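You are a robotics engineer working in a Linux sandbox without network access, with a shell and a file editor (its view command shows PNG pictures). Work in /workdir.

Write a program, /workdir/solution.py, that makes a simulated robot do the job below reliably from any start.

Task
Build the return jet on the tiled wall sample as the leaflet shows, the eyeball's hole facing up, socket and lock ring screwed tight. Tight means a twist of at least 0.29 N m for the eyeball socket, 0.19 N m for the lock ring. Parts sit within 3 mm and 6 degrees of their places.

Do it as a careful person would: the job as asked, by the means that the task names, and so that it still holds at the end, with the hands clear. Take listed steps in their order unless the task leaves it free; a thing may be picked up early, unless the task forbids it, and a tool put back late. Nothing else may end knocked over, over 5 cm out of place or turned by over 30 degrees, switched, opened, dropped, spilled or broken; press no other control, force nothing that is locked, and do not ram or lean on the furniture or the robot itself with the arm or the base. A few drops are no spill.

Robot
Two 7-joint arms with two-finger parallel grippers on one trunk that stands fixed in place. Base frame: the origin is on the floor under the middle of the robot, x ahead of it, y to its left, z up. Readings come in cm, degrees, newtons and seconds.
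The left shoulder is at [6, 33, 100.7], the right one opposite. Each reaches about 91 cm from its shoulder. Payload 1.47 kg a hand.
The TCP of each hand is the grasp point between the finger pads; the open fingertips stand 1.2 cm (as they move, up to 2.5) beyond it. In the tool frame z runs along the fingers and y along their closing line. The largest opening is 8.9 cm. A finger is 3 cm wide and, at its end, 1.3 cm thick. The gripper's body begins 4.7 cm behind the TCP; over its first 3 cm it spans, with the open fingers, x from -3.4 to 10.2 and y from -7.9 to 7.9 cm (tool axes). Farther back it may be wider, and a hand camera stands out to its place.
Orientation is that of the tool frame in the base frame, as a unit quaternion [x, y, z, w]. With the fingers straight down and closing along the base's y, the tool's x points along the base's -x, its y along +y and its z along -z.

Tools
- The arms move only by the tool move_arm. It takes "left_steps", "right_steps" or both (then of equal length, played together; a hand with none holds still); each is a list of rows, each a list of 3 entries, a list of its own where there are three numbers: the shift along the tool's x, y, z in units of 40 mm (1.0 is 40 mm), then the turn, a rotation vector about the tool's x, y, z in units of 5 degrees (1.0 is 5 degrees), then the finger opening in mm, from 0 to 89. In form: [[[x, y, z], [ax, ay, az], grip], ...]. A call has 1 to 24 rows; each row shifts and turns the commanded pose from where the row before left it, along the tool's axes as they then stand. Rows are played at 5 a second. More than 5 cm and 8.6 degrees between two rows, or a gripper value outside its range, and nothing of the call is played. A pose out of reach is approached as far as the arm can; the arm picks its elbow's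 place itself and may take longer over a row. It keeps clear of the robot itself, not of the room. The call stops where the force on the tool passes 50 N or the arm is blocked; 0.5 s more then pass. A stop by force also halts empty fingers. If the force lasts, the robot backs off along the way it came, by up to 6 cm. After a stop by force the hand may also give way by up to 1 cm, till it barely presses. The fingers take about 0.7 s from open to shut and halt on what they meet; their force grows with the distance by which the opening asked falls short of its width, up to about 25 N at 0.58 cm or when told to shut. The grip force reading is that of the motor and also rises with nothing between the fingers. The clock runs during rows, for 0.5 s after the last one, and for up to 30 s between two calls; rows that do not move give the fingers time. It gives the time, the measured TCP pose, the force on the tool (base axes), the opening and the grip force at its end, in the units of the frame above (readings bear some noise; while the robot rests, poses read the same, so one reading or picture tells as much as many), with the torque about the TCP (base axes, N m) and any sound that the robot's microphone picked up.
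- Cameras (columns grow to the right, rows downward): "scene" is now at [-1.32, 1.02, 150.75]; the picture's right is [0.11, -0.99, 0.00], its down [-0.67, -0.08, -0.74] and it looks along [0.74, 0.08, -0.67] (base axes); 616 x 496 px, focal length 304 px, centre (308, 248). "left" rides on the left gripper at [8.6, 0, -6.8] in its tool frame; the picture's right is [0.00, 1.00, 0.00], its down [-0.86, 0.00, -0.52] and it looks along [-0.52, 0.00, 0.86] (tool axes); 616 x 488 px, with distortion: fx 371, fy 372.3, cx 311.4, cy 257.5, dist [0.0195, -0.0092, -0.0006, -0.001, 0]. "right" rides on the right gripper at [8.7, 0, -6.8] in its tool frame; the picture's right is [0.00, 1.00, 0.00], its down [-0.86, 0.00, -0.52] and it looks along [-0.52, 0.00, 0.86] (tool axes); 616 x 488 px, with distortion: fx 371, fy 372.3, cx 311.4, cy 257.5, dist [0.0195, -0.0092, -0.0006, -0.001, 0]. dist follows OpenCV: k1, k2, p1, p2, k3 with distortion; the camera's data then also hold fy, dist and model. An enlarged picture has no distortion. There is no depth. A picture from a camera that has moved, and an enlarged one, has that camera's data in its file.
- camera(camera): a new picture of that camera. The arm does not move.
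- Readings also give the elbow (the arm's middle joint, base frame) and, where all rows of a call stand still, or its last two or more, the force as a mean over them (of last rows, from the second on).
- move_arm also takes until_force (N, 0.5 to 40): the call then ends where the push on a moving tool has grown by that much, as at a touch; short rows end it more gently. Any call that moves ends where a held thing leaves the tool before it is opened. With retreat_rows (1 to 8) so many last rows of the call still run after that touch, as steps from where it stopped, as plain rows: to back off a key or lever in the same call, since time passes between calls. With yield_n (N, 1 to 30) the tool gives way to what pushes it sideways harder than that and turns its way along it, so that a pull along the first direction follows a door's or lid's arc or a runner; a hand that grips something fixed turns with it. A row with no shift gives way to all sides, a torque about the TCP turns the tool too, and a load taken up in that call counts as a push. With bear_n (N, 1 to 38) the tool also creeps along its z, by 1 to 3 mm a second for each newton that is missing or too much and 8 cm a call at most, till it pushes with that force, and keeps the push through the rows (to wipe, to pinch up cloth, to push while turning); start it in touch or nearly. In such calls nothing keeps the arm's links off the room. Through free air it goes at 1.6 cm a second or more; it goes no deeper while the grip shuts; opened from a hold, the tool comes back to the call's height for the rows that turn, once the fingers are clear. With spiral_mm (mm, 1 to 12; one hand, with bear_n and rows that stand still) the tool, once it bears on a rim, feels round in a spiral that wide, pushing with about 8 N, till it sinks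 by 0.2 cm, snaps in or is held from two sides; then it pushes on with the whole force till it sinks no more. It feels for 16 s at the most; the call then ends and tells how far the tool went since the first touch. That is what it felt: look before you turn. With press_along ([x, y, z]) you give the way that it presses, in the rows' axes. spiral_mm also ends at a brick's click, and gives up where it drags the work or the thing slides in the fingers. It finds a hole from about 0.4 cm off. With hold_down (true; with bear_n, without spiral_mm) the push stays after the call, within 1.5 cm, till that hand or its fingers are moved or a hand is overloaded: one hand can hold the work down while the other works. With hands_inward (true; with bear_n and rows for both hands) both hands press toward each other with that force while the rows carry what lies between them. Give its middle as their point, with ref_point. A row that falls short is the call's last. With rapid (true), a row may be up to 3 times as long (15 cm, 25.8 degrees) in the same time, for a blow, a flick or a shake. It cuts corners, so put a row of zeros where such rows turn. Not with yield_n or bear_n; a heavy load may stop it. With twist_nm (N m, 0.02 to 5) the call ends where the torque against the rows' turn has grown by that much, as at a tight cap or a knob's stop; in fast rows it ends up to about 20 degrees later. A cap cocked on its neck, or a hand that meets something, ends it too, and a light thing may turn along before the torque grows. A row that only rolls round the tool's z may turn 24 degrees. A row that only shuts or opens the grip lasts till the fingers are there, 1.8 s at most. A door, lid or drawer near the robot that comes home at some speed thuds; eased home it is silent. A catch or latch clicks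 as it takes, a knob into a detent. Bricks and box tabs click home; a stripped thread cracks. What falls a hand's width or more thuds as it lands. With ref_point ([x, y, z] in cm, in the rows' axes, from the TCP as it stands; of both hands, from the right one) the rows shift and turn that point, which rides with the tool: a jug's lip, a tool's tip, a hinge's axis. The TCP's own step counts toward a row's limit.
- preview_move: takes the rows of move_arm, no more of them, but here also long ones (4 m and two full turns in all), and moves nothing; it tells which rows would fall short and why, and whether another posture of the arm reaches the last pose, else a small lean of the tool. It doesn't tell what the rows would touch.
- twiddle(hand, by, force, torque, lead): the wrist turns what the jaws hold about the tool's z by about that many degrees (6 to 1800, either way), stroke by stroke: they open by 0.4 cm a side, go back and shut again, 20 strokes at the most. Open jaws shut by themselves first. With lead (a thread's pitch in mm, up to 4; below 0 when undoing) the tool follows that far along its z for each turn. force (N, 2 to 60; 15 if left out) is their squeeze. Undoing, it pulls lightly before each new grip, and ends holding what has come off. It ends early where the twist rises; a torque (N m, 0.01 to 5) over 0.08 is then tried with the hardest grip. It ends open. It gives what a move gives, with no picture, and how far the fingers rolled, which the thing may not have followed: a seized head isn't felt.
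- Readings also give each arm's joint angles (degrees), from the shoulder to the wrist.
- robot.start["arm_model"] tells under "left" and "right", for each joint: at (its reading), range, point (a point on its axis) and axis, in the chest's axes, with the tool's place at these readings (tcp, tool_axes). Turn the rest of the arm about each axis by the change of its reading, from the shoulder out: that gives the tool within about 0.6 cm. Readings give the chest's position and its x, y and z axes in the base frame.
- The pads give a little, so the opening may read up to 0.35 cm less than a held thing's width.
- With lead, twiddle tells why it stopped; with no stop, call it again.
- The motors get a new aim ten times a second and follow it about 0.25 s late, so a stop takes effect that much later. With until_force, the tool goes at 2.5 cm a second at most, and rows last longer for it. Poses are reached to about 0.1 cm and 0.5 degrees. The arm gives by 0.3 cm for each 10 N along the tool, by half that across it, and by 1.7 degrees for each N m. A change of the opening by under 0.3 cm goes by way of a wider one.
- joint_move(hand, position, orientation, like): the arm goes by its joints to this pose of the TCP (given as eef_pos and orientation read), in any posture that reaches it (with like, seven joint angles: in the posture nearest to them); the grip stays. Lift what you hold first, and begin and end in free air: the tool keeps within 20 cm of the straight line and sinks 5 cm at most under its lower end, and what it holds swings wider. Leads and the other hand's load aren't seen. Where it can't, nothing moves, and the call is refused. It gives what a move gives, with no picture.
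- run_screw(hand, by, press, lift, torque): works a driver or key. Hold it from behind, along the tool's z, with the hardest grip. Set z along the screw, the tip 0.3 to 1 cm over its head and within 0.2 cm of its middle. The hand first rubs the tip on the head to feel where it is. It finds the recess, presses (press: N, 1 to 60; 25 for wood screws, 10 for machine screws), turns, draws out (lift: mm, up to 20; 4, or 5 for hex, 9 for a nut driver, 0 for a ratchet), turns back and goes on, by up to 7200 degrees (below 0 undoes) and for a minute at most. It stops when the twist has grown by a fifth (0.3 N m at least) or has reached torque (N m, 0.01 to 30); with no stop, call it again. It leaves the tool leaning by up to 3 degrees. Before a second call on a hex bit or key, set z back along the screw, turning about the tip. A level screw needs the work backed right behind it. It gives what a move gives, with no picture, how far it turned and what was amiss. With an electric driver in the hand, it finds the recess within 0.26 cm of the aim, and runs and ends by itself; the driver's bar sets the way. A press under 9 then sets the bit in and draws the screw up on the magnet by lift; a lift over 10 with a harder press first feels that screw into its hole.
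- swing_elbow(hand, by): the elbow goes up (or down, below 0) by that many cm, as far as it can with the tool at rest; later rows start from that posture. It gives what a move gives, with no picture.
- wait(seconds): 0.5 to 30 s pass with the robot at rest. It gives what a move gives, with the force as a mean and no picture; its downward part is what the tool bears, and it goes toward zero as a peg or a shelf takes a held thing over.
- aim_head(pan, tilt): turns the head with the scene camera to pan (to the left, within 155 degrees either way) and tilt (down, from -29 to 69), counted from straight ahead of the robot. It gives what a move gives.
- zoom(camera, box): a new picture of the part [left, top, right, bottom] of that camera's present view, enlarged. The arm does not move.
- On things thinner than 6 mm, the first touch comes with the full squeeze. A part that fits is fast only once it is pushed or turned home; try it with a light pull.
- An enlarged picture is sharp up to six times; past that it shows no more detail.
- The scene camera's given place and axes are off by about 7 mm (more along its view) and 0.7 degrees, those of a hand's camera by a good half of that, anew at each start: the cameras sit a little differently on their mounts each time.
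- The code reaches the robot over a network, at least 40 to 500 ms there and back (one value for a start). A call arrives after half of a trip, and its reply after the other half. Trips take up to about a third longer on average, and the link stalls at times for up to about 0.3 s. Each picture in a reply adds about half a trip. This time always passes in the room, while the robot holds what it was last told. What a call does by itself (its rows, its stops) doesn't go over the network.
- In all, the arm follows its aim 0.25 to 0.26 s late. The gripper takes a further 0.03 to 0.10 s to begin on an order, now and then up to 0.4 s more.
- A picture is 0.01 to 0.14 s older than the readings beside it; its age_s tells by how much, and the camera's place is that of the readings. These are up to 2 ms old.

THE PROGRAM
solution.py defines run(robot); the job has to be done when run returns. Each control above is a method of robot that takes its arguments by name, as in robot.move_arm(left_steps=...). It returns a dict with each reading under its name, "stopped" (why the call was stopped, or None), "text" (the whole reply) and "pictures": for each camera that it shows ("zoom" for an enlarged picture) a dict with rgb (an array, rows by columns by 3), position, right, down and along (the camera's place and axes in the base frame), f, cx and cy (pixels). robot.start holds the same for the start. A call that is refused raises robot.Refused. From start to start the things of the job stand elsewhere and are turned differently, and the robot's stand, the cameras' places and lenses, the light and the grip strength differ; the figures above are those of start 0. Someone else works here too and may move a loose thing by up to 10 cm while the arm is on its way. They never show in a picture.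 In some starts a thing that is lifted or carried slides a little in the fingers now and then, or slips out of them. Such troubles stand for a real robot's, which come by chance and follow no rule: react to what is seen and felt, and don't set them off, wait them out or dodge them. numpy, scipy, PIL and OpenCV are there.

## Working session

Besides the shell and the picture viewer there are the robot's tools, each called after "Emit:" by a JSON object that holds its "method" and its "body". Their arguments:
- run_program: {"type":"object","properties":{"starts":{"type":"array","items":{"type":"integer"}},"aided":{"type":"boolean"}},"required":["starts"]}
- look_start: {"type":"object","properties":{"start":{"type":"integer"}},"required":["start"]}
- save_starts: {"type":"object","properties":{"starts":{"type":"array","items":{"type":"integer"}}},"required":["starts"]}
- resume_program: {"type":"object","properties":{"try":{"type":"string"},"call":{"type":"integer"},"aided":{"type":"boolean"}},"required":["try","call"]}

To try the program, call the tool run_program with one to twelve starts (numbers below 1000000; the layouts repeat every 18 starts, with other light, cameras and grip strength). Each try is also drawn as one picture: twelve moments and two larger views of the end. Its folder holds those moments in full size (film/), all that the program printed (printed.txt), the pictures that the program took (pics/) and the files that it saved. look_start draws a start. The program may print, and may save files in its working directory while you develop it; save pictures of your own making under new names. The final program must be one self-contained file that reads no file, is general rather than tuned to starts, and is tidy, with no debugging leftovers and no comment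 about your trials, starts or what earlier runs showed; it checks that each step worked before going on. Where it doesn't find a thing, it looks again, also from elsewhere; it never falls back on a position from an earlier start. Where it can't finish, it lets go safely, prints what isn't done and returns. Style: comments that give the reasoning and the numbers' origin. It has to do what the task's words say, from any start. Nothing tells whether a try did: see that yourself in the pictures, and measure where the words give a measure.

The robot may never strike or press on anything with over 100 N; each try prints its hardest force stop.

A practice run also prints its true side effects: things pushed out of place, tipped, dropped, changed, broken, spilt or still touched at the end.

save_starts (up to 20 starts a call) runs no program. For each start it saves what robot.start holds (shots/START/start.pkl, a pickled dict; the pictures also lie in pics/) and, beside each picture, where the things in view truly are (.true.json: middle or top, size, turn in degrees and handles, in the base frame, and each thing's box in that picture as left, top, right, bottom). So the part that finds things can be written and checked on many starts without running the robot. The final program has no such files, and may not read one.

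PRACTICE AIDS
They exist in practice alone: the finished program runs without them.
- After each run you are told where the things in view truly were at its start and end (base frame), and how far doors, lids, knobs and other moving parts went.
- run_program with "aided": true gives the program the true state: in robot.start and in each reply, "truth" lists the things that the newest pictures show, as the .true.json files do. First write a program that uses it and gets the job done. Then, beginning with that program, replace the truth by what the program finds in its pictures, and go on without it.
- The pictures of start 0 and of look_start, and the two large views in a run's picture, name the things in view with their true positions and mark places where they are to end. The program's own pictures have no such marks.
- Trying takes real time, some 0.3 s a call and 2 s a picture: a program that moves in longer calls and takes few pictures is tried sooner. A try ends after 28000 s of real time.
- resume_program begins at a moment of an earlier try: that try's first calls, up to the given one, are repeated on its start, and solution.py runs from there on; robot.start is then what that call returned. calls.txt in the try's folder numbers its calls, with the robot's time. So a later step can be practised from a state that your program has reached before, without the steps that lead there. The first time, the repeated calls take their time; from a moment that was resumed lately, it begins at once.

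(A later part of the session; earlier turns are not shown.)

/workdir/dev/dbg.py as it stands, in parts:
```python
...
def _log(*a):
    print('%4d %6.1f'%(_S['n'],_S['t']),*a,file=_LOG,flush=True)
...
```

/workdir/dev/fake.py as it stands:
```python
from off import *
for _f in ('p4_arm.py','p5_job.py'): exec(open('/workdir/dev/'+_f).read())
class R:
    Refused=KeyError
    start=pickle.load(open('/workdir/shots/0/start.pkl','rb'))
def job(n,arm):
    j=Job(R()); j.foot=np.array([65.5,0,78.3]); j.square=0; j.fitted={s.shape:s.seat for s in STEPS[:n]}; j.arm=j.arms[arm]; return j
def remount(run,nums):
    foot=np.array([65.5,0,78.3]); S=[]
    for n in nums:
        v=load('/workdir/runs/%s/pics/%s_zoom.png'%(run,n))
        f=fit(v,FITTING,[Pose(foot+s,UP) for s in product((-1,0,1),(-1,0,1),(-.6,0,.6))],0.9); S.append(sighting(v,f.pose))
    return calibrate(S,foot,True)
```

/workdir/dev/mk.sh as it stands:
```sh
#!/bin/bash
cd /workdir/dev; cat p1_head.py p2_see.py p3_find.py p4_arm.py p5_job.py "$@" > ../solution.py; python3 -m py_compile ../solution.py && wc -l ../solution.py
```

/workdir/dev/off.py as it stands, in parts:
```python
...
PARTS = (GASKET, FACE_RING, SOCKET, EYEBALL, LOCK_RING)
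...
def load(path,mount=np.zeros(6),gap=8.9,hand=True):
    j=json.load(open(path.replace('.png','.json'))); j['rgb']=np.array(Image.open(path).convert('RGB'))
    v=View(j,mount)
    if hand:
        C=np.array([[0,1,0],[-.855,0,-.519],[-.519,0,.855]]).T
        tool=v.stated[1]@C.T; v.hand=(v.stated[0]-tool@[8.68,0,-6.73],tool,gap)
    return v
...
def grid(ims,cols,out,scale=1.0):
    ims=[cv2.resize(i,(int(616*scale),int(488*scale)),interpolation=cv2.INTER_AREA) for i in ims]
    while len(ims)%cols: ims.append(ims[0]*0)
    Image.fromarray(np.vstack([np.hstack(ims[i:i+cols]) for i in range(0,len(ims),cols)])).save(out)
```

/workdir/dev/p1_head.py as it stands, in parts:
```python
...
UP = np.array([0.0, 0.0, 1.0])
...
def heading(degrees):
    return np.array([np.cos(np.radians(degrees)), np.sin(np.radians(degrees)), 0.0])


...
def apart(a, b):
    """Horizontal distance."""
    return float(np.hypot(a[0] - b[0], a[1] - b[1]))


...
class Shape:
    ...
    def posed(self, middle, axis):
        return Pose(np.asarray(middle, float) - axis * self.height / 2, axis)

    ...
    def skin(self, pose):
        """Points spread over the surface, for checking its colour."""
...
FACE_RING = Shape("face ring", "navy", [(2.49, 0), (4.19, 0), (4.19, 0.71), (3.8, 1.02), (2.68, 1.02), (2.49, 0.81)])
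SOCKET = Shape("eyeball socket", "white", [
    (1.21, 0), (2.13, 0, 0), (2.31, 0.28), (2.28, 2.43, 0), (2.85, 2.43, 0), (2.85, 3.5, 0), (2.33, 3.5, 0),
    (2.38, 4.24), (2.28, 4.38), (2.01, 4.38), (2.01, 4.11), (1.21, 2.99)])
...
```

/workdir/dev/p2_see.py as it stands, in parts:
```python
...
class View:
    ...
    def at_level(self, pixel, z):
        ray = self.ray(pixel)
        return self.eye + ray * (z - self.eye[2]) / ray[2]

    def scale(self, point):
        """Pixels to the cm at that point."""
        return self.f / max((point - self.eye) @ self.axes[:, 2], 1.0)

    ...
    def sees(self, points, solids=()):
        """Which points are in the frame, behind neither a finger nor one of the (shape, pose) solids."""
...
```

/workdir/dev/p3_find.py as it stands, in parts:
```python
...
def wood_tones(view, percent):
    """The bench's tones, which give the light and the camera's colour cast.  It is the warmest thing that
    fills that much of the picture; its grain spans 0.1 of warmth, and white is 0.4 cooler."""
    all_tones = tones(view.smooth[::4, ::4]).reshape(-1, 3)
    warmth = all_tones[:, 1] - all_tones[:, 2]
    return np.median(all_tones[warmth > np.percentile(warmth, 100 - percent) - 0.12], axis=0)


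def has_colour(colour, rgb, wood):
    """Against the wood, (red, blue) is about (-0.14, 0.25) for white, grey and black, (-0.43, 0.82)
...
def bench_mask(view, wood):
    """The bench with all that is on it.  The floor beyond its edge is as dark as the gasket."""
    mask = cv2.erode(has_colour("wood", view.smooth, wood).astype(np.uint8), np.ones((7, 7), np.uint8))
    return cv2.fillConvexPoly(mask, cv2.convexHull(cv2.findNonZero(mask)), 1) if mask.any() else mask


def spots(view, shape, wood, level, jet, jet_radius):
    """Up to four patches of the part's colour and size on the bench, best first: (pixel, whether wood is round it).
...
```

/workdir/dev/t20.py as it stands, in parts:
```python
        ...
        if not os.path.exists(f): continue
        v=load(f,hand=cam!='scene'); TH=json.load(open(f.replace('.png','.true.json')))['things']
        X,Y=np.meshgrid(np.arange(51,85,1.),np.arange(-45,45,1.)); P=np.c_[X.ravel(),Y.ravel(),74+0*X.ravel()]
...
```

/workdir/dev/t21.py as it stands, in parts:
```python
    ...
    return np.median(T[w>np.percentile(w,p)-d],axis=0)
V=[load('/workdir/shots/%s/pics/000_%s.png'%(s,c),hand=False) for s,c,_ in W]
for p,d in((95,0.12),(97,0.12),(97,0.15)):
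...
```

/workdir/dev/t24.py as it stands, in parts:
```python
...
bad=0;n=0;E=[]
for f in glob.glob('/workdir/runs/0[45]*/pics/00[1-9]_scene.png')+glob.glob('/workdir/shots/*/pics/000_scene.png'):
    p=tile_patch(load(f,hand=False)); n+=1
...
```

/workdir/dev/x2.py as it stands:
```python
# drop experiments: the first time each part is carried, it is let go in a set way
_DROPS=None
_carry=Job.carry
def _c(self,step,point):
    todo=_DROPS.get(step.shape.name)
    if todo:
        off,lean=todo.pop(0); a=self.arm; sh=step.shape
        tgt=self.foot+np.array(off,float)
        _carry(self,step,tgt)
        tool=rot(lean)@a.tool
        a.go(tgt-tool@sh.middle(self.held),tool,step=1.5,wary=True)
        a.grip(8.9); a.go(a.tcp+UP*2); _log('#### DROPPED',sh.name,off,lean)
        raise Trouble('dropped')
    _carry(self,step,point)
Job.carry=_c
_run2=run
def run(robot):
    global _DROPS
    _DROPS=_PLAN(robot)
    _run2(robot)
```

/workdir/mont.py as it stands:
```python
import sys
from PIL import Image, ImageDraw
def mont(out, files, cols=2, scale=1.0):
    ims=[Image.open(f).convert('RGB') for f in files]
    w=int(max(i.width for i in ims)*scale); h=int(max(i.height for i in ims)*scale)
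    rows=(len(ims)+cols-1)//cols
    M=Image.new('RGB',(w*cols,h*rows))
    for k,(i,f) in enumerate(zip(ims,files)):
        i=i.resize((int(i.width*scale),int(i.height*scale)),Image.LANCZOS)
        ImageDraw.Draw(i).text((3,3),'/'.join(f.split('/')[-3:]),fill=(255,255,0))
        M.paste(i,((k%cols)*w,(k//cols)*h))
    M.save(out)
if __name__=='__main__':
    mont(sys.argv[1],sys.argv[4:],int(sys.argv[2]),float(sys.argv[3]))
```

```bash
cd /workdir/dev; cat > t25.py <<'E'
from fake import *
import os
N={p.name:p for p in PARTS}; foot=np.array([65.5,0,78.3]); st={}; TT={}
for d in sorted(glob.glob('/workdir/shots/*'))[int(sys.argv[1])::2]:
    for cam in ('left','right'):
        f=d+'/pics/000_%s.png'%cam; v=load(f); TH=json.load(open(f.replace('.png','.true.json')))['things']; w=wood_tones(v,15)
        for t in TH:
            if t['name'] in N and t.get('box'):
                s=N[t['name']]; p=s.posed(t['centre'],UP); P=s.skin(p); P=np.vstack([P,p.foot+1.4*s.radius*np.array([heading(a) for a in range(0,360,30)])])
                if not v.sees(P).all(): continue
                sp=spots(v,s,w,74+s.height/2,foot,2.6); r=[(k,o) for k,(px,o) in enumerate(sp) if apart(v.at_level(px,t['centre'][2]),t['centre'])<3.5]
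                st.setdefault(s.name,[]).append(r[0][0] if r and r[0][1] else -1)
                if not(r and r[0][1]): print('MISS',f,s.name,r,w)
for n,v in st.items(): print(n,len(v),{k:v.count(k) for k in set(v)})
E
python3 t25.py 0 > /tmp/a.txt & python3 t25.py 1; wait; cat /tmp/a.txt
```

```text
MISS /workdir/shots/1/pics/000_left.png face ring [] [ 5.08   0.176 -0.309]
MISS /workdir/shots/1021/pics/000_left.png face ring [] [ 4.902  0.182 -0.319]
MISS /workdir/shots/1027/pics/000_left.png face ring [] [ 5.182  0.158 -0.319]
MISS /workdir/shots/1029/pics/000_left.png face ring [] [ 5.134  0.217 -0.337]
MISS /workdir/shots/1037/pics/000_left.png face ring [] [ 5.081  0.178 -0.323]
MISS /workdir/shots/1041/pics/000_left.png face ring [] [ 4.994  0.047 -0.213]
MISS /workdir/shots/1045/pics/000_left.png face ring [] [ 5.301  0.137 -0.253]
MISS /workdir/shots/1059/pics/000_left.png face ring [] [ 5.047  0.206 -0.34 ]
MISS /workdir/shots/11/pics/000_left.png face ring [] [ 5.017  0.153 -0.336]
MISS /workdir/shots/2003/pics/000_right.png eyeball socket [] [ 4.816  0.148 -0.333]
MISS /workdir/shots/2021/pics/000_left.png face ring [] [ 4.989  0.16  -0.336]
MISS /workdir/shots/2031/pics/000_left.png face ring [] [ 5.096  0.271 -0.395]
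MISS /workdir/shots/2037/pics/000_left.png face ring [] [ 5.074  0.223 -0.371]
MISS /workdir/shots/2039/pics/000_left.png face ring [] [ 4.967  0.174 -0.299]
MISS /workdir/shots/2063/pics/000_left.png face ring [] [ 5.032  0.221 -0.342]
MISS /workdir/shots/2065/pics/000_left.png face ring [] [ 5.071  0.238 -0.374]
MISS /workdir/shots/5/pics/000_left.png face ring [] [ 4.871  0.153 -0.312]
rubber gasket 69 {0: 69}
face ring 66 {0: 45, 1: 4, 2: 1, -1: 16}
jet eyeball 111 {0: 95, 1: 16}
eyeball socket 90 {0: 87, 2: 1, 3: 1, -1: 1}
lock ring 85 {0: 83, 1: 2}
MISS /workdir/shots/1008/pics/000_left.png face ring [] [ 5.177  0.162 -0.284]
MISS /workdir/shots/1014/pics/000_left.png face ring [] [ 4.91   0.199 -0.348]
MISS /workdir/shots/1026/pics/000_left.png face ring [] [ 4.983  0.198 -0.331]
MISS /workdir/shots/1034/pics/000_right.png eyeball socket [] [ 4.764  0.179 -0.32 ]
MISS /workdir/shots/1036/pics/000_left.png face ring [] [ 4.87   0.16  -0.275]
MISS /workdir/shots/1044/pics/000_left.png face ring [] [ 5.161  0.172 -0.323]
MISS /workdir/shots/1050/pics/000_left.png face ring [] [ 5.04   0.202 -0.362]
MISS /workdir/shots/1056/pics/000_left.png face ring [] [ 5.241  0.152 -0.29 ]
MISS /workdir/shots/2002/pics/000_left.png face ring [] [ 5.072  0.201 -0.391]
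MISS /workdir/shots/2010/pics/000_left.png face ring [] [ 4.981  0.143 -0.294]
MISS /workdir/shots/2016/pics/000_left.png face ring [] [ 4.99   0.139 -0.313]
MISS /workdir/shots/2026/pics/000_left.png face ring [] [ 4.85   0.198 -0.335]
MISS /workdir/shots/2042/pics/000_left.png face ring [] [ 5.09   0.197 -0.325]
MISS /workdir/shots/2062/pics/000_left.png face ring [] [ 5.043  0.21  -0.316]
MISS /workdir/shots/2068/pics/000_left.png face ring [] [ 5.088  0.218 -0.382]
MISS /workdir/shots/2070/pics/000_left.png face ring [] [ 5.054  0.134 -0.326]
MISS /workdir/shots/2076/pics/000_left.png face ring [] [ 5.047  0.163 -0.317]
MISS /workdir/shots/6/pics/000_left.png face ring [] [ 4.931  0.175 -0.326]
MISS /workdir/shots/89/pics/000_left.png face ring [] [ 5.06   0.151 -0.355]
jet eyeball 107 {0: 100, 1: 7}
eyeball socket 88 {0: 85, 1: 1, 2: 1, -1: 1}
lock ring 81 {0: 81}
rubber gasket 67 {0: 67}
face ring 62 {0: 39, 1: 5, -1: 18}
```

```bash
cd /workdir/dev; cat > t26.py <<'E'
from fake import *
ims=[]
for f,s in (('1/pics/000_left',FACE_RING),('89/pics/000_left',FACE_RING),('2003/pics/000_right',SOCKET),('1034/pics/000_right',SOCKET)):
    v=load('/workdir/shots/%s.png'%f); w=wood_tones(v,15); im=v.rgb.copy(); b=bench_mask(v,w)>0
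    im[~b]//=3; im[has_colour(s.colour,v.smooth,w)]=[255,0,255]
    sp=spots(v,s,w,74+s.height/2,np.array([65.5,0,78.3]),2.6)
    for p,o in sp: cv2.circle(im,(int(p[0]),int(p[1])),int(s.radius*v.scale(v.at_level(v.centre,74.5))),(0,255,0) if o else (255,255,0),2)
    ims.append(im)
grid(ims,2,'/tmp/m1.png')
E
python3 t26.py
```

```text
(no output)
```

View /tmp/m1.png

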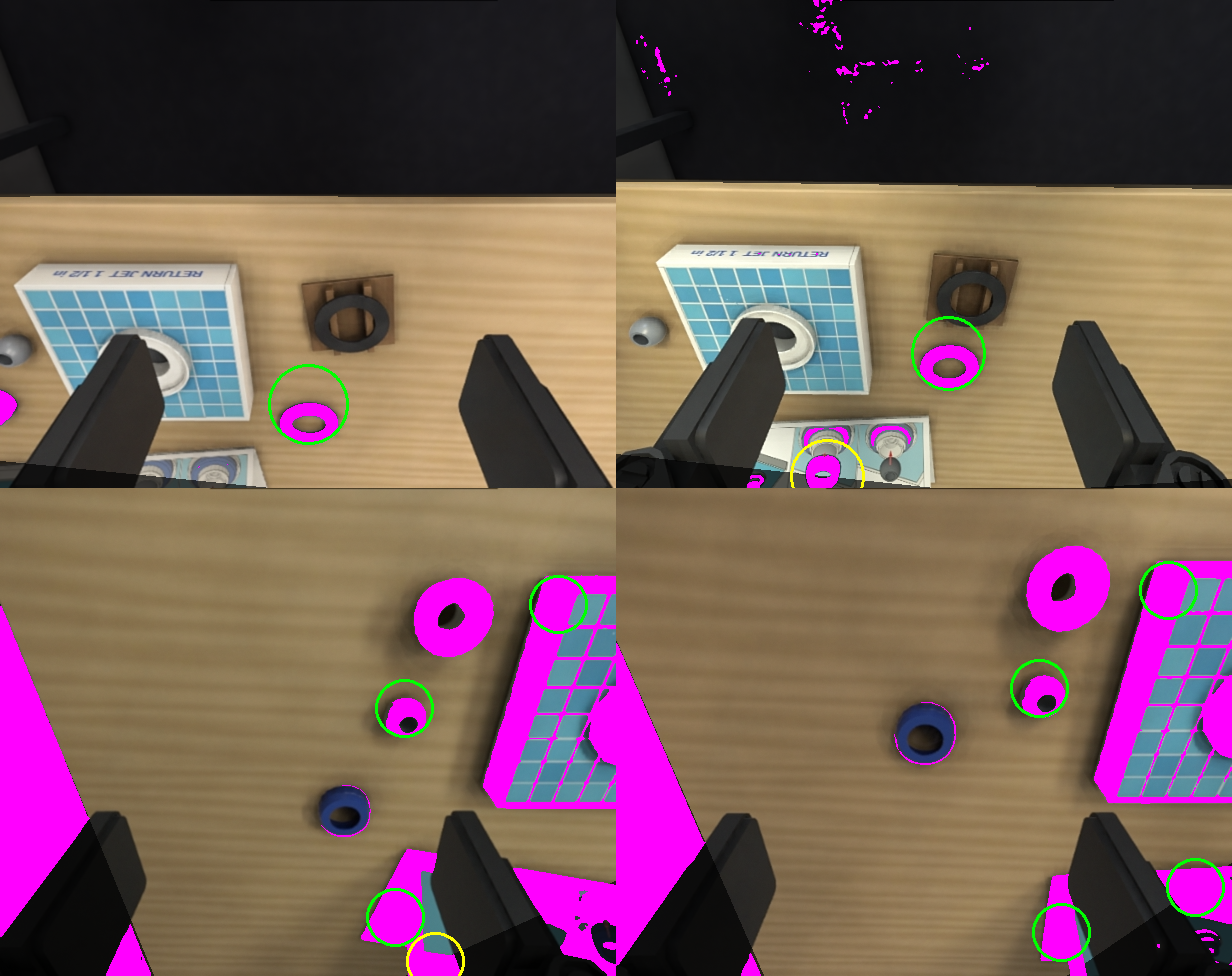

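```bash
cd /workdir; F=$(ls runs/052_start94/pics/*zoom.png | sed -n '30,49p'); python3 mont.py /tmp/m1.png 5 0.5 $F
```

```text
(no output)
```

View /tmp/m1.png

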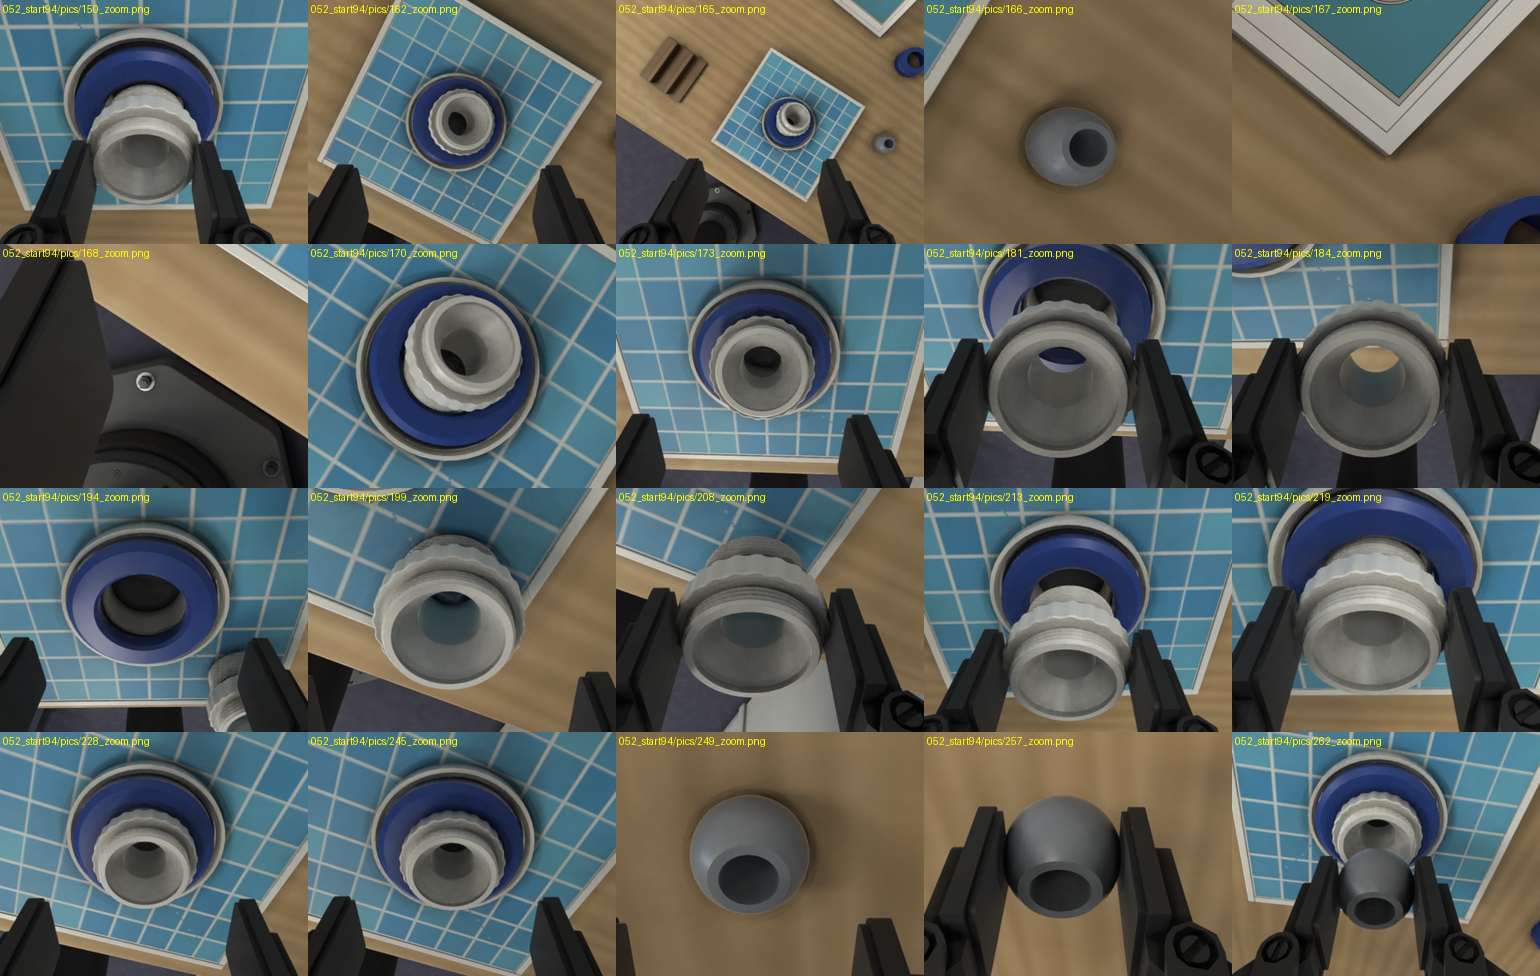

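```bash
cd /workdir/dev; ./mk.sh dbg.py; cat sum.sh; cat x7.py x10.py
```

```text
1551 ../solution.py
#!/bin/bash
for d in /workdir/runs/$1_*; do echo "${d##*/} tilts $(grep FINAL $d/log.txt | grep -o 'tilt [0-9]*' | awk '{printf "%s ",$2}')| $(grep '    twiddle [0-9-]' $d/log.txt | awk '{printf "%d@%s/%d ", $4,$5,$7}')| $(for k in set_down nudge press_gasket wipe_upright; do printf "%s " $(grep -c " $k" $d/log.txt); done)"; done
def _PLAN(robot):
    if robot.start['left_eef_pos'][1]>50:
        return {'face ring':[((-6.5,6.5,1.0),(0,0,0))],'eyeball socket':[((-6,-6,2.4),(0,0,0))],'lock ring':[((-6,6,1.5),(0,0,0))]}
    return {'face ring':[((-6.5,-6.5,1.0),(0,0,0))],'eyeball socket':[((-1,-3.6,4.5),(0,0,0))],'lock ring':[((-1,2.8,7.2),(0,0,0))]}
# the socket is taken as if it were upside down (tests laying it on its side); the lock ring is dropped so that it lands upside down
def _PLAN(robot): return {'lock ring':[((-1,2.8 if robot.start['left_eef_pos'][0]>40 else -2.8,7.2),(0,0,0))]}
_pick=Job.pick; _once=set()
def _p(self,step,pose):
    if step.shape is SOCKET and 's' not in _once:
        _once.add('s'); pose=SOCKET.posed(SOCKET.middle(pose),-pose.axis); _log('#### FAKE INVERSION')
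        sh=Job.see_held; Job.see_held=lambda *a:None
        try: _pick(self,step,pose); self.set_down(step)
        finally: Job.see_held=sh
        p=self.places[SOCKET]; self.places[SOCKET]=SOCKET.posed(SOCKET.middle(p),-p.axis)
        return
    _pick(self,step,pose)
Job.pick=_p
```

Emit:
{"method": "run_program", "body": {"starts": [85,87,89,1041,2003,1034,2031,1045], "aided": true}}

```text
start 85: the program ran to its end; ended at 555 s after 239 calls; force stops 0; side effects: none; picture: runs/058_start85/film.png
truly, at the start (base frame, cm): rubber gasket middle [63.4, 20.0, 75.9], turned -94.0 degrees; face ring middle [75.8, 26.5, 74.5], turned -102.0 degrees; jet eyeball middle [70.1, -25.7, 75.4], turned -100.0 degrees; eyeball socket middle [54.0, -18.4, 76.2], turned -108.0 degrees; lock ring middle [80.2, -20.6, 75.1], turned -88.0 degrees; gasket rest middle [63.4, 20.0, 74.8], turned -94.0 degrees; tiled wall sample middle [65.5, 0.0, 76.5], turned -90.0 degrees
truly, at the end (base frame, cm): rubber gasket middle [65.5, 0.0, 78.5], turned -110.0 degrees; face ring middle [65.4, -0.1, 79.2], turned -126.0 degrees; jet eyeball middle [65.4, 0.0, 81.9], turned -73.0 degrees; eyeball socket middle [65.4, 0.0, 79.6], turned 40.0 degrees; lock ring middle [65.4, 0.0, 82.0], turned -87.0 degrees; gasket rest middle [63.4, 20.0, 74.8], turned -94.0 degrees
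The rubber gasket is in place.
The face ring is in place.
The eyeball socket is in place and holds 0.45 N m.
The jet eyeball is in place.
The lock ring is in place and holds 0.34 N m.
The eyeball's hole faces up, 1.4 degrees off.

start 87: the program ran to its end; ended at 513 s after 230 calls; force stops 0; side effects: none; picture: runs/058_start87/film.png
truly, at the start (base frame, cm): rubber gasket middle [57.5, 19.3, 75.9], turned -92.0 degrees; face ring middle [76.8, 20.8, 74.5], turned -84.0 degrees; jet eyeball middle [67.0, -15.5, 75.4], turned -114.0 degrees; eyeball socket middle [56.8, -18.4, 76.2], turned -96.0 degrees; lock ring middle [73.6, -24.2, 75.1], turned -97.0 degrees; gasket rest middle [57.5, 19.3, 74.8], turned -92.0 degrees; tiled wall sample middle [65.5, 0.0, 76.5], turned -90.0 degrees
truly, at the end (base frame, cm): rubber gasket middle [65.5, 0.0, 78.5], turned -107.0 degrees; face ring middle [65.6, 0.0, 79.2], turned -104.0 degrees; jet eyeball middle [65.5, 0.0, 81.9], turned -105.0 degrees; eyeball socket middle [65.5, 0.0, 79.6], turned 53.0 degrees; lock ring middle [65.5, 0.0, 82.0], turned 174.0 degrees; gasket rest middle [57.5, 19.4, 74.8], turned -92.0 degrees
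The rubber gasket is in place.
The face ring is in place.
The eyeball socket is in place and holds 0.45 N m.
The jet eyeball is in place.
The lock ring is in place and holds 0.34 N m.
The eyeball's hole faces up, 0.8 degrees off.

start 89: the program ran to its end; ended at 615 s after 227 calls; force stops 0; side effects: none; picture: runs/058_start89/film.png
truly, at the start (base frame, cm): rubber gasket middle [61.4, 23.4, 75.9], turned -95.0 degrees; face ring middle [74.7, 21.4, 74.5], turned -110.0 degrees; jet eyeball middle [67.3, -17.4, 75.4], turned -107.0 degrees; eyeball socket middle [53.7, -21.9, 76.2], turned -96.0 degrees; lock ring middle [71.4, -28.2, 75.1], turned -106.0 degrees; gasket rest middle [61.4, 23.4, 74.8], turned -95.0 degrees; tiled wall sample middle [65.5, 0.0, 76.5], turned -90.0 degrees
truly, at the end (base frame, cm): rubber gasket middle [65.5, 0.0, 78.5], turned -114.0 degrees; face ring middle [65.4, 0.0, 79.2], turned -129.0 degrees; jet eyeball middle [65.5, 0.0, 81.9], turned -94.0 degrees; eyeball socket middle [65.5, 0.0, 79.6], turned 55.0 degrees; lock ring middle [65.5, 0.0, 82.0], turned -126.0 degrees; gasket rest middle [61.4, 23.4, 74.8], turned -95.0 degrees
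The rubber gasket is in place.
The face ring is in place.
The eyeball socket is in place and holds 0.45 N m.
The jet eyeball is in place.
The lock ring is in place and holds 0.34 N m.
The eyeball's hole faces up, 3.5 degrees off.

start 1041: the program ran to its end; ended at 537 s after 241 calls; force stops 0; side effects: none; picture: runs/058_start1041/film.png
truly, at the start (base frame, cm): rubber gasket middle [57.5, 19.3, 75.9], turned -92.0 degrees; face ring middle [76.8, 20.8, 74.5], turned -84.0 degrees; jet eyeball middle [67.0, -15.5, 75.4], turned -114.0 degrees; eyeball socket middle [56.8, -18.4, 76.2], turned -96.0 degrees; lock ring middle [73.6, -24.2, 75.1], turned -97.0 degrees; gasket rest middle [57.5, 19.3, 74.8], turned -92.0 degrees; tiled wall sample middle [65.5, 0.0, 76.5], turned -90.0 degrees
truly, at the end (base frame, cm): rubber gasket middle [65.4, 0.0, 78.5], turned -106.0 degrees; face ring middle [65.5, 0.0, 79.2], turned -103.0 degrees; jet eyeball middle [65.5, 0.0, 81.9], turned -106.0 degrees; eyeball socket middle [65.5, 0.0, 79.6], turned 52.0 degrees; lock ring middle [65.5, 0.0, 82.0], turned 172.0 degrees; gasket rest middle [57.5, 19.3, 74.8], turned -92.0 degrees
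The rubber gasket is in place.
The face ring is in place.
The eyeball socket is in place and holds 0.45 N m.
Looking again: the jet eyeball is not where it was.
The jet eyeball is in place.
The lock ring is in place and holds 0.34 N m.
The eyeball's hole faces up, 0.2 degrees off.

start 2003: the program ran to its end; ended at 622 s after 273 calls; force stops 0; side effects: none; picture: runs/058_start2003/film.png
truly, at the start (base frame, cm): rubber gasket middle [59.5, 25.6, 75.9], turned -87.0 degrees; face ring middle [77.1, 24.9, 74.5], turned -67.0 degrees; jet eyeball middle [67.1, -20.2, 75.4], turned -124.0 degrees; eyeball socket middle [57.8, -18.0, 76.2], turned -120.0 degrees; lock ring middle [79.0, -25.3, 75.1], turned -100.0 degrees; scaled impeller middle [57.0, 82.0, 77.5], turned -90.0 degrees; tiled wall sample middle [65.5, 0.0, 76.5], turned -90.0 degrees; scrap tray middle [70.5, 78.0, 75.7], turned -90.0 degrees
truly, at the end (base frame, cm): rubber gasket middle [65.5, -0.2, 78.5], turned -108.0 degrees; face ring middle [65.6, -0.1, 79.2], turned -93.0 degrees; jet eyeball middle [65.5, -0.1, 81.9], turned -110.0 degrees; eyeball socket middle [65.5, -0.1, 79.6], turned 25.0 degrees; lock ring middle [65.5, -0.1, 82.0], turned -98.0 degrees; gasket rest middle [59.5, 25.6, 74.8], turned -87.0 degrees
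The rubber gasket is in place.
Looking again: the face ring is not where it was.
The face ring is in place.
The eyeball socket is in place and holds 0.45 N m.
The jet eyeball is in place.
The lock ring is in place and holds 0.34 N m.
The eyeball's hole faces up, 0.1 degrees off.

start 1034: the program ran to its end; ended at 519 s after 238 calls; force stops 0; side effects: none; picture: runs/058_start1034/film.png
truly, at the start (base frame, cm): rubber gasket middle [56.4, 22.3, 75.9], turned -87.0 degrees; face ring middle [74.6, 25.2, 74.5], turned -96.0 degrees; jet eyeball middle [65.8, -17.7, 75.4], turned -109.0 degrees; eyeball socket middle [56.7, -17.8, 76.2], turned -90.0 degrees; lock ring middle [69.9, -28.2, 75.1], turned -114.0 degrees; gasket rest middle [56.4, 22.3, 74.8], turned -87.0 degrees; tiled wall sample middle [65.5, 0.0, 76.5], turned -90.0 degrees
truly, at the end (base frame, cm): rubber gasket middle [65.6, -0.1, 78.5], turned -103.0 degrees; face ring middle [65.5, 0.0, 79.2], turned -118.0 degrees; jet eyeball middle [65.5, 0.0, 81.9], turned -99.0 degrees; eyeball socket middle [65.5, 0.0, 79.6], turned 56.0 degrees; lock ring middle [65.5, 0.0, 82.0], turned -126.0 degrees; gasket rest middle [56.4, 22.3, 74.8], turned -87.0 degrees
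The rubber gasket is in place.
The face ring is in place.
The eyeball socket is in place and holds 0.45 N m.
Looking again: the jet eyeball is not where it was.
The jet eyeball is in place.
The lock ring is in place and holds 0.34 N m.
The eyeball's hole faces up, 3.2 degrees off.

start 2031: the program ran to its end; ended at 544 s after 233 calls; force stops 0; side effects: none; picture: runs/058_start2031/film.png
truly, at the start (base frame, cm): rubber gasket middle [57.5, 19.3, 75.9], turned -92.0 degrees; face ring middle [76.8, 20.8, 74.5], turned -84.0 degrees; jet eyeball middle [67.0, -15.5, 75.4], turned -114.0 degrees; eyeball socket middle [56.8, -18.4, 76.2], turned -96.0 degrees; lock ring middle [73.6, -24.2, 75.1], turned -97.0 degrees; gasket rest middle [57.5, 19.3, 74.8], turned -92.0 degrees; tiled wall sample middle [65.5, 0.0, 76.5], turned -90.0 degrees
truly, at the end (base frame, cm): rubber gasket middle [65.6, 0.0, 78.5], turned -107.0 degrees; face ring middle [65.5, 0.0, 79.2], turned -104.0 degrees; jet eyeball middle [65.4, 0.0, 81.9], turned -104.0 degrees; eyeball socket middle [65.4, 0.0, 79.6], turned 60.0 degrees; lock ring middle [65.4, 0.0, 82.0], turned 171.0 degrees; gasket rest middle [57.5, 19.3, 74.8], turned -92.0 degrees
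The rubber gasket is in place.
The face ring is in place.
The eyeball socket is in place and holds 0.45 N m.
The jet eyeball is in place.
The lock ring is in place and holds 0.34 N m.
The eyeball's hole faces up, 0.8 degrees off.

start 1045: the program ran to its end; ended at 580 s after 254 calls; force stops 0; side effects: none; picture: runs/058_start1045/film.png
truly, at the start (base frame, cm): rubber gasket middle [62.1, 22.7, 75.9], turned -83.0 degrees; face ring middle [81.8, 17.8, 74.5], turned -95.0 degrees; jet eyeball middle [66.4, -16.9, 75.4], turned -62.0 degrees; eyeball socket middle [58.3, -20.9, 76.2], turned -89.0 degrees; lock ring middle [77.2, -24.7, 75.1], turned -90.0 degrees; tiled wall sample middle [65.5, 0.0, 76.5], turned -90.0 degrees; gasket rest middle [62.1, 22.7, 74.8], turned -83.0 degrees
truly, at the end (base frame, cm): rubber gasket middle [65.5, -0.1, 78.5], turned -100.0 degrees; face ring middle [65.5, 0.0, 79.2], turned -113.0 degrees; jet eyeball middle [65.5, 0.0, 81.9], turned -46.0 degrees; eyeball socket middle [65.5, 0.0, 79.6], turned 66.0 degrees; lock ring middle [65.5, 0.0, 82.0], turned -87.0 degrees; gasket rest middle [62.1, 22.7, 74.8], turned -83.0 degrees
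The rubber gasket is in place.
The face ring is in place.
The eyeball socket is in place and holds 0.45 N m.
The jet eyeball is in place.
The lock ring is in place and holds 0.34 N m.
The eyeball's hole faces up, 0.1 degrees off.
```

```bash
cd /workdir/dev; ./sum.sh 058; grep -c "elbow swing" ../runs/058*/log.txt; for s in 89 1034; do grep "jet eyeball" ../runs/058_start$s/log.txt | tail -7 | cut -c1-170; done; grep -h "low wall\|wall fitting n1 0\.[0-7]" ../runs/058*/log.txt | cut -c1-120
```

```text
058_start1034 tilts 0 0 0 3 0 | 928@0.1/773 200@0.1/0 50@0.45/1 50@0.45/1 852@0.1/542 310@0.1/0 50@0.34/2 50@0.34/2 | 0 0 1 0 
058_start1041 tilts 0 0 0 0 0 | 991@0.1/775 216@0.1/1 50@0.45/1 50@0.45/1 878@0.1/541 337@0.1/0 50@0.34/1 50@0.34/1 | 0 0 1 0 
058_start1045 tilts 0 0 0 0 0 | 951@0.1/775 200@0.1/1 50@0.45/2 50@0.45/1 910@0.1/541 369@0.1/0 50@0.34/1 50@0.34/1 | 1 0 1 1 
058_start2003 tilts 0 0 0 0 0 | 950@0.1/774 200@0.1/1 50@0.45/1 50@0.45/0 792@0.1/541 251@0.1/0 50@0.34/2 50@0.34/0 | 1 0 1 1 
058_start2031 tilts 0 0 0 1 0 | 940@0.1/775 200@0.1/1 50@0.45/1 50@0.45/1 821@0.1/541 280@0.1/0 50@0.34/1 50@0.34/1 | 0 0 1 0 
058_start85 tilts 0 0 0 1 0 | 904@0.1/767 200@0.1/0 50@0.45/1 50@0.45/1 706@0.1/541 200@0.1/0 50@0.34/2 50@0.34/1 | 1 0 1 0 
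058_start87 tilts 0 0 0 1 0 | 984@0.1/774 210@0.1/1 50@0.45/1 50@0.45/1 811@0.1/541 270@0.1/0 50@0.34/2 50@0.34/0 | 0 0 1 0 
058_start89 tilts 0 0 0 3 0 | 983@0.1/774 209@0.1/0 50@0.45/1 50@0.45/1 870@0.1/594 276@0.1/1 50@0.34/1 50@0.34/0 | 0 0 1 0 
../runs/058_start1034/log.txt:0
../runs/058_start1041/log.txt:0
../runs/058_start1045/log.txt:0
../runs/058_start2003/log.txt:0
../runs/058_start2031/log.txt:0
../runs/058_start85/log.txt:0
../runs/058_start87/log.txt:0
../runs/058_start89/log.txt:0
 168  419.5       fit jet eyeball n1 0.93 mid [65.42  0.03 84.97] foot z 83.52 tilt 0.3 TRUE [65.5, 0.0, 85.0] z[83.5, 86.4] tilt 0
 174  427.2       fit jet eyeball n1 0.96 mid [65.41 -0.13 82.69] foot z 81.24 tilt 0.1 TRUE [65.5, -0.1, 82.7] z[81.2, 84.1] tilt 0
 176  431.6 approach jet eyeball right [ 23.  51.  11.  63.  -9.  67. -16.]
 178  433.6       fit jet eyeball n1 0.84 mid [65.43 -0.1  81.93] foot z 80.48 tilt 3.0 TRUE [65.5, -0.1, 81.9] z[80.4, 83.5] tilt 3
 178  433.6       fit jet eyeball n1 0.84 mid [65.43 -0.1  81.93] foot z 83.38 tilt 177.0 TRUE [65.5, -0.1, 81.9] z[80.4, 83.5] tilt 3
 178  433.6       fit jet eyeball n82 0.85 mid [65.43 -0.1  81.92] foot z 83.37 tilt 177.0 TRUE [65.5, -0.1, 81.9] z[80.4, 83.5] tilt 3
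 223  605.8       fit jet eyeball n19 0.94 mid [65.46 -0.03 81.99] foot z 80.55 tilt 3.5 TRUE [65.5, 0.0, 81.9] z[80.4, 83.5] tilt 3
 179  357.5 insert jet eyeball right 
 184  363.7       fit jet eyeball n1 0.94 mid [65.38  0.02 84.94] foot z 83.49 tilt 0.4 TRUE [65.4, 0.0, 85.0] z[83.5, 86.4] tilt 0
 188  367.2       fit jet eyeball n1 0.94 mid [65.57  0.04 82.75] foot z 81.30 tilt 0.4 TRUE [65.6, 0.0, 82.8] z[81.3, 84.2] tilt 0
 190  370.6 approach jet eyeball right [25. 52.  8. 61. -6. 68.  3.]
 192  372.3       fit jet eyeball n1 0.89 mid [65.46 -0.03 81.84] foot z 80.39 tilt 2.8 TRUE [65.5, 0.0, 81.9] z[80.3, 83.5] tilt 3
 192  372.3       fit jet eyeball n1 0.87 mid [65.46 -0.02 81.84] foot z 83.29 tilt 177.2 TRUE [65.5, 0.0, 81.9] z[80.3, 83.5] tilt 3
 234  513.3       fit jet eyeball n19 0.85 mid [65.53  0.01 81.94] foot z 80.49 tilt 3.2 TRUE [65.5, 0.0, 81.9] z[80.3, 83.5] tilt 3
 166  339.8       fit wall fitting n1 0.67 mid [65.51 -0.03 78.65] foot z 78.30 tilt 0.0 
 151  326.8       fit wall fitting n1 0.66 mid [65.48  0.09 78.62] foot z 78.27 tilt 0.0 
 159  345.7       fit wall fitting n1 0.62 mid [65.43  0.08 78.62] foot z 78.27 tilt 0.0 
  97  156.2       fit wall fitting n1 0.78 mid [65.42 -0.   78.65] foot z 78.30 tilt 0.0 
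```

```bash
cd /workdir/dev; cat > x13.py <<'E'
def _PLAN(robot):
    k=int(robot.start['left_eef_pos'][0]*100)%3
    _log('PLAN',k)
    return [{'rubber gasket':[((-2,12.5,2.5),(0,0,0))],'face ring':[((-1,4.5,3.0),(0,0,0))],'eyeball socket':[((-6,-6,2.4),(0,0,0))]},
            {'rubber gasket':[((-1,4,3.0),(0,0,0))],'face ring':[((-2,11.5,2.0),(0,0,0))],'lock ring':[((-1,-11,3.0),(0,0,0))]},
            {'face ring':[((-11.5,3,2.0),(0,0,0))],'eyeball socket':[((-1,-3.6,4.5),(0,0,0))],'jet eyeball':[((-3,-7,2.2),(0,0,0))]}][k]
E
./mk.sh dbg.py x2.py x13.py
```

```text
1577 ../solution.py
```

Emit:
{"method": "run_program", "body": {"starts": [2004,2005,2006,2007,2008,2009,2010,2011], "aided": true}}

```text
start 2004: the program ran to its end; ended at 675 s after 324 calls; force stops 0; side effects: none; picture: runs/059_start2004/film.png
truly, at the start (base frame, cm): rubber gasket middle [58.1, 18.7, 75.9], turned -88.0 degrees; face ring middle [81.9, 19.8, 74.5], turned -106.0 degrees; jet eyeball middle [69.7, -15.0, 75.4], turned -103.0 degrees; eyeball socket middle [59.8, -18.7, 76.2], turned -81.0 degrees; lock ring middle [69.8, -28.0, 75.1], turned -56.0 degrees; gasket rest middle [58.1, 18.7, 74.8], turned -88.0 degrees; tiled wall sample middle [65.5, 0.0, 76.5], turned -90.0 degrees
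truly, at the end (base frame, cm): rubber gasket middle [65.4, -0.1, 78.5], turned -107.0 degrees; face ring middle [65.5, -0.1, 79.2], turned -117.0 degrees; jet eyeball middle [65.5, 0.0, 81.9], turned -88.0 degrees; eyeball socket middle [65.5, 0.0, 79.6], turned 68.0 degrees; lock ring middle [65.5, 0.0, 82.0], turned 27.0 degrees; gasket rest middle [58.1, 18.7, 74.8], turned -88.0 degrees
Looking again: dropped.
The rubber gasket is in place.
Looking again: dropped.
The rubber gasket is in place.
The face ring is in place.
The eyeball socket is in place and holds 0.45 N m.
The jet eyeball is in place.
Looking again: dropped.
The jet eyeball is in place.
The lock ring is in place and holds 0.34 N m.
The eyeball's hole faces up, 1.5 degrees off.

start 2005: the program ran to its end; ended at 840 s after 365 calls; force stops 0; side effects: none; picture: runs/059_start2005/film.png
truly, at the start (base frame, cm): rubber gasket middle [58.6, 20.0, 75.9], turned -114.0 degrees; face ring middle [71.1, 24.8, 74.5], turned -86.0 degrees; jet eyeball middle [73.0, -15.7, 75.4], turned -84.0 degrees; eyeball socket middle [57.8, -22.1, 76.2], turned -103.0 degrees; lock ring middle [74.2, -24.5, 75.1], turned -125.0 degrees; gasket rest middle [58.6, 20.0, 74.8], turned -114.0 degrees; tiled wall sample middle [65.5, 0.0, 76.5], turned -90.0 degrees
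truly, at the end (base frame, cm): rubber gasket middle [65.4, 0.1, 78.5], turned -129.0 degrees; face ring middle [65.5, 0.0, 79.2], turned -107.0 degrees; jet eyeball middle [65.5, 0.0, 82.0], turned -61.0 degrees; eyeball socket middle [65.5, 0.0, 79.6], turned -118.0 degrees; lock ring middle [65.5, 0.0, 82.0], turned 98.0 degrees; gasket rest middle [58.6, 20.0, 74.8], turned -114.0 degrees
The rubber gasket is in place.
Looking again: the face ring is not where it was.
Looking again: dropped.
The rubber gasket is in place.
The face ring is in place.
Looking again: dropped.
The face ring is in place.
The eyeball socket is in place and holds 0.45 N m.
Looking again: dropped.
The jet eyeball is in place.
The lock ring is in place and holds 0.34 N m.
The eyeball's hole faces up, 2.7 degrees off.

start 2006: the program ran to its end; ended at 865 s after 366 calls; force stops 0; side effects: none; picture: runs/059_start2006/film.png
truly, at the start (base frame, cm): rubber gasket middle [56.4, 22.3, 75.9], turned -87.0 degrees; face ring middle [74.6, 25.2, 74.5], turned -96.0 degrees; jet eyeball middle [65.8, -17.7, 75.4], turned -109.0 degrees; eyeball socket middle [56.7, -17.8, 76.2], turned -90.0 degrees; lock ring middle [69.9, -28.2, 75.1], turned -114.0 degrees; gasket rest middle [56.4, 22.3, 74.8], turned -87.0 degrees; tiled wall sample middle [65.5, 0.0, 76.5], turned -90.0 degrees
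truly, at the end (base frame, cm): rubber gasket middle [65.6, 0.0, 78.5], turned -98.0 degrees; face ring middle [65.4, -0.1, 79.2], turned -112.0 degrees; jet eyeball middle [65.5, -0.1, 81.9], turned -102.0 degrees; eyeball socket middle [65.5, -0.1, 79.6], turned 105.0 degrees; lock ring middle [65.5, -0.1, 82.0], turned -129.0 degrees; gasket rest middle [56.4, 22.3, 74.8], turned -87.0 degrees
The rubber gasket is in place.
Looking again: dropped.
The rubber gasket is in place.
The face ring is in place.
Looking again: dropped.
The face ring is in place.
The eyeball socket is in place and holds 0.45 N m.
Looking again: dropped.
The jet eyeball is in place.
The lock ring is in place and holds 0.34 N m.
Slackening the lock ring: the eyeball has rolled.
The jet eyeball is in place.
The lock ring is in place and holds 0.34 N m.
The eyeball's hole faces up, 0.7 degrees off.

start 2007: the program ran to its end; ended at 641 s after 320 calls; force stops 0; side effects: none; picture: runs/059_start2007/film.png
truly, at the start (base frame, cm): rubber gasket middle [57.0, 19.3, 75.9], turned -102.0 degrees; face ring middle [73.6, 23.8, 74.5], turned -128.0 degrees; jet eyeball middle [70.9, -23.5, 75.4], turned -63.0 degrees; eyeball socket middle [62.0, -21.5, 76.2], turned -117.0 degrees; lock ring middle [80.5, -17.1, 75.1], turned -78.0 degrees; gasket rest middle [57.0, 19.3, 74.8], turned -102.0 degrees; tiled wall sample middle [65.5, 0.0, 76.5], turned -90.0 degrees
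truly, at the end (base frame, cm): rubber gasket middle [65.5, -0.1, 78.5], turned -118.0 degrees; face ring middle [65.5, -0.1, 79.2], turned -150.0 degrees; jet eyeball middle [65.5, -0.1, 81.9], turned -49.0 degrees; eyeball socket middle [65.5, -0.1, 79.6], turned 41.0 degrees; lock ring middle [65.5, -0.1, 82.0], turned -94.0 degrees; gasket rest middle [57.0, 19.3, 74.8], turned -102.0 degrees
Looking again: dropped.
The rubber gasket is in place.
Looking again: dropped.
The face ring is in place.
Looking again: dropped.
The face ring is in place.
The eyeball socket is in place and holds 0.45 N m.
The jet eyeball is in place.
The lock ring is in place and holds 0.34 N m.
The eyeball's hole faces up, 1.5 degrees off.

start 2008: the program ran to its end; ended at 657 s after 344 calls; force stops 0; side effects: none; picture: runs/059_start2008/film.png
truly, at the start (base frame, cm): rubber gasket middle [63.6, 21.1, 75.9], turned -53.0 degrees; face ring middle [76.9, 20.2, 74.5], turned -95.0 degrees; jet eyeball middle [69.4, -24.2, 75.4], turned -102.0 degrees; eyeball socket middle [57.2, -20.9, 76.2], turned -122.0 degrees; lock ring middle [77.4, -22.7, 75.1], turned -76.0 degrees; scaled impeller middle [57.0, 82.0, 77.5], turned -90.0 degrees; tiled wall sample middle [65.5, 0.0, 76.5], turned -90.0 degrees; scrap tray middle [70.5, 78.0, 75.7], turned -90.0 degrees
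truly, at the end (base frame, cm): rubber gasket middle [65.6, 0.0, 78.5], turned -72.0 degrees; face ring middle [65.4, -0.1, 79.2], turned -107.0 degrees; jet eyeball middle [65.4, -0.1, 81.9], turned -83.0 degrees; eyeball socket middle [65.4, -0.1, 79.6], turned 27.0 degrees; lock ring middle [65.4, -0.1, 82.0], turned 4.0 degrees; gasket rest middle [63.6, 21.0, 74.8], turned -53.0 degrees
Looking again: dropped.
The rubber gasket is in place.
Looking again: dropped.
The rubber gasket is in place.
The face ring is in place.
The eyeball socket is in place and holds 0.45 N m.
The jet eyeball is in place.
Looking again: dropped.
The lock ring is in place and holds 0.34 N m.
The eyeball's hole faces up, 3.2 degrees off.

start 2009: the program ran to its end; ended at 720 s after 350 calls; force stops 0; side effects: none; picture: runs/059_start2009/film.png
truly, at the start (base frame, cm): rubber gasket middle [58.1, 23.8, 75.9], turned -61.0 degrees; face ring middle [81.8, 20.2, 74.5], turned -78.0 degrees; jet eyeball middle [69.9, -19.7, 75.4], turned -87.0 degrees; eyeball socket middle [57.7, -23.5, 76.2], turned -63.0 degrees; lock ring middle [76.9, -23.1, 75.1], turned -94.0 degrees; gasket rest middle [58.1, 23.8, 74.8], turned -61.0 degrees; tiled wall sample middle [65.5, 0.0, 76.5], turned -90.0 degrees
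truly, at the end (base frame, cm): rubber gasket middle [65.5, 0.0, 78.5], turned -80.0 degrees; face ring middle [65.5, 0.0, 79.2], turned -93.0 degrees; jet eyeball middle [65.4, 0.0, 81.9], turned -74.0 degrees; eyeball socket middle [65.4, 0.0, 79.6], turned 124.0 degrees; lock ring middle [65.4, 0.0, 82.0], turned -93.0 degrees; gasket rest middle [58.1, 23.8, 74.8], turned -61.0 degrees
The rubber gasket is in place.
Looking again: dropped.
The rubber gasket is in place.
The face ring is in place.
Looking again: dropped.
The face ring is in place.
The eyeball socket is in place and holds 0.45 N m.
Looking again: dropped.
The jet eyeball is in place.
The lock ring is in place and holds 0.34 N m.
The eyeball's hole faces up, 0.2 degrees off.

start 2010: the program ran to its end; ended at 731 s after 338 calls; force stops 0; side effects: none; picture: runs/059_start2010/film.png
truly, at the start (base frame, cm): rubber gasket middle [60.3, 21.0, 75.9], turned -84.0 degrees; face ring middle [83.9, 23.1, 74.5], turned -100.0 degrees; jet eyeball middle [67.9, -17.3, 75.4], turned -56.0 degrees; eyeball socket middle [59.9, -21.2, 76.2], turned -78.0 degrees; lock ring middle [75.4, -23.6, 75.1], turned -80.0 degrees; gasket rest middle [60.3, 21.0, 74.8], turned -84.0 degrees; tiled wall sample middle [65.5, 0.0, 76.5], turned -90.0 degrees
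truly, at the end (base frame, cm): rubber gasket middle [65.5, 0.0, 78.5], turned -100.0 degrees; face ring middle [65.5, 0.0, 79.2], turned -122.0 degrees; jet eyeball middle [65.4, 0.0, 81.9], turned -40.0 degrees; eyeball socket middle [65.4, 0.0, 79.6], turned 75.0 degrees; lock ring middle [65.4, 0.0, 82.0], turned 7.0 degrees; gasket rest middle [60.3, 21.0, 74.8], turned -84.0 degrees
Looking again: dropped.
The rubber gasket is in place.
Looking again: dropped.
The rubber gasket is in place.
The face ring is in place.
The eyeball socket is in place and holds 0.45 N m.
The jet eyeball is in place.
Looking again: dropped.
The jet eyeball is in place.
The lock ring is in place and holds 0.34 N m.
The eyeball's hole faces up, 0.7 degrees off.

start 2011: the program ran to its end; ended at 885 s after 399 calls; force stops 0; side effects: none; picture: runs/059_start2011/film.png
truly, at the start (base frame, cm): rubber gasket middle [63.4, 20.0, 75.9], turned -94.0 degrees; face ring middle [75.8, 26.5, 74.5], turned -102.0 degrees; jet eyeball middle [70.1, -25.7, 75.4], turned -100.0 degrees; eyeball socket middle [54.0, -18.4, 76.2], turned -108.0 degrees; lock ring middle [80.2, -20.6, 75.1], turned -88.0 degrees; gasket rest middle [63.4, 20.0, 74.8], turned -94.0 degrees; tiled wall sample middle [65.5, 0.0, 76.5], turned -90.0 degrees
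truly, at the end (base frame, cm): rubber gasket middle [65.4, 0.0, 78.5], turned -110.0 degrees; face ring middle [65.5, 0.0, 79.2], turned -134.0 degrees; jet eyeball middle [65.4, 0.0, 81.9], turned -76.0 degrees; eyeball socket middle [65.4, 0.0, 79.6], turned 39.0 degrees; lock ring middle [65.4, 0.0, 82.0], turned 118.0 degrees; gasket rest middle [63.4, 20.0, 74.8], turned -94.0 degrees
Looking again: dropped.
The rubber gasket is in place.
Looking again: a move stopped in row 2 (left hand): the held thing left the tool.
Looking again: dropped.
The rubber gasket is in place.
The face ring is in place.
The eyeball socket is in place and holds 0.45 N m.
The jet eyeball is in place.
Looking again: dropped.
Looking again: the lock ring is not where it was.
The lock ring is in place and holds 0.34 N m.
The eyeball's hole faces up, 0.9 degrees off.
```

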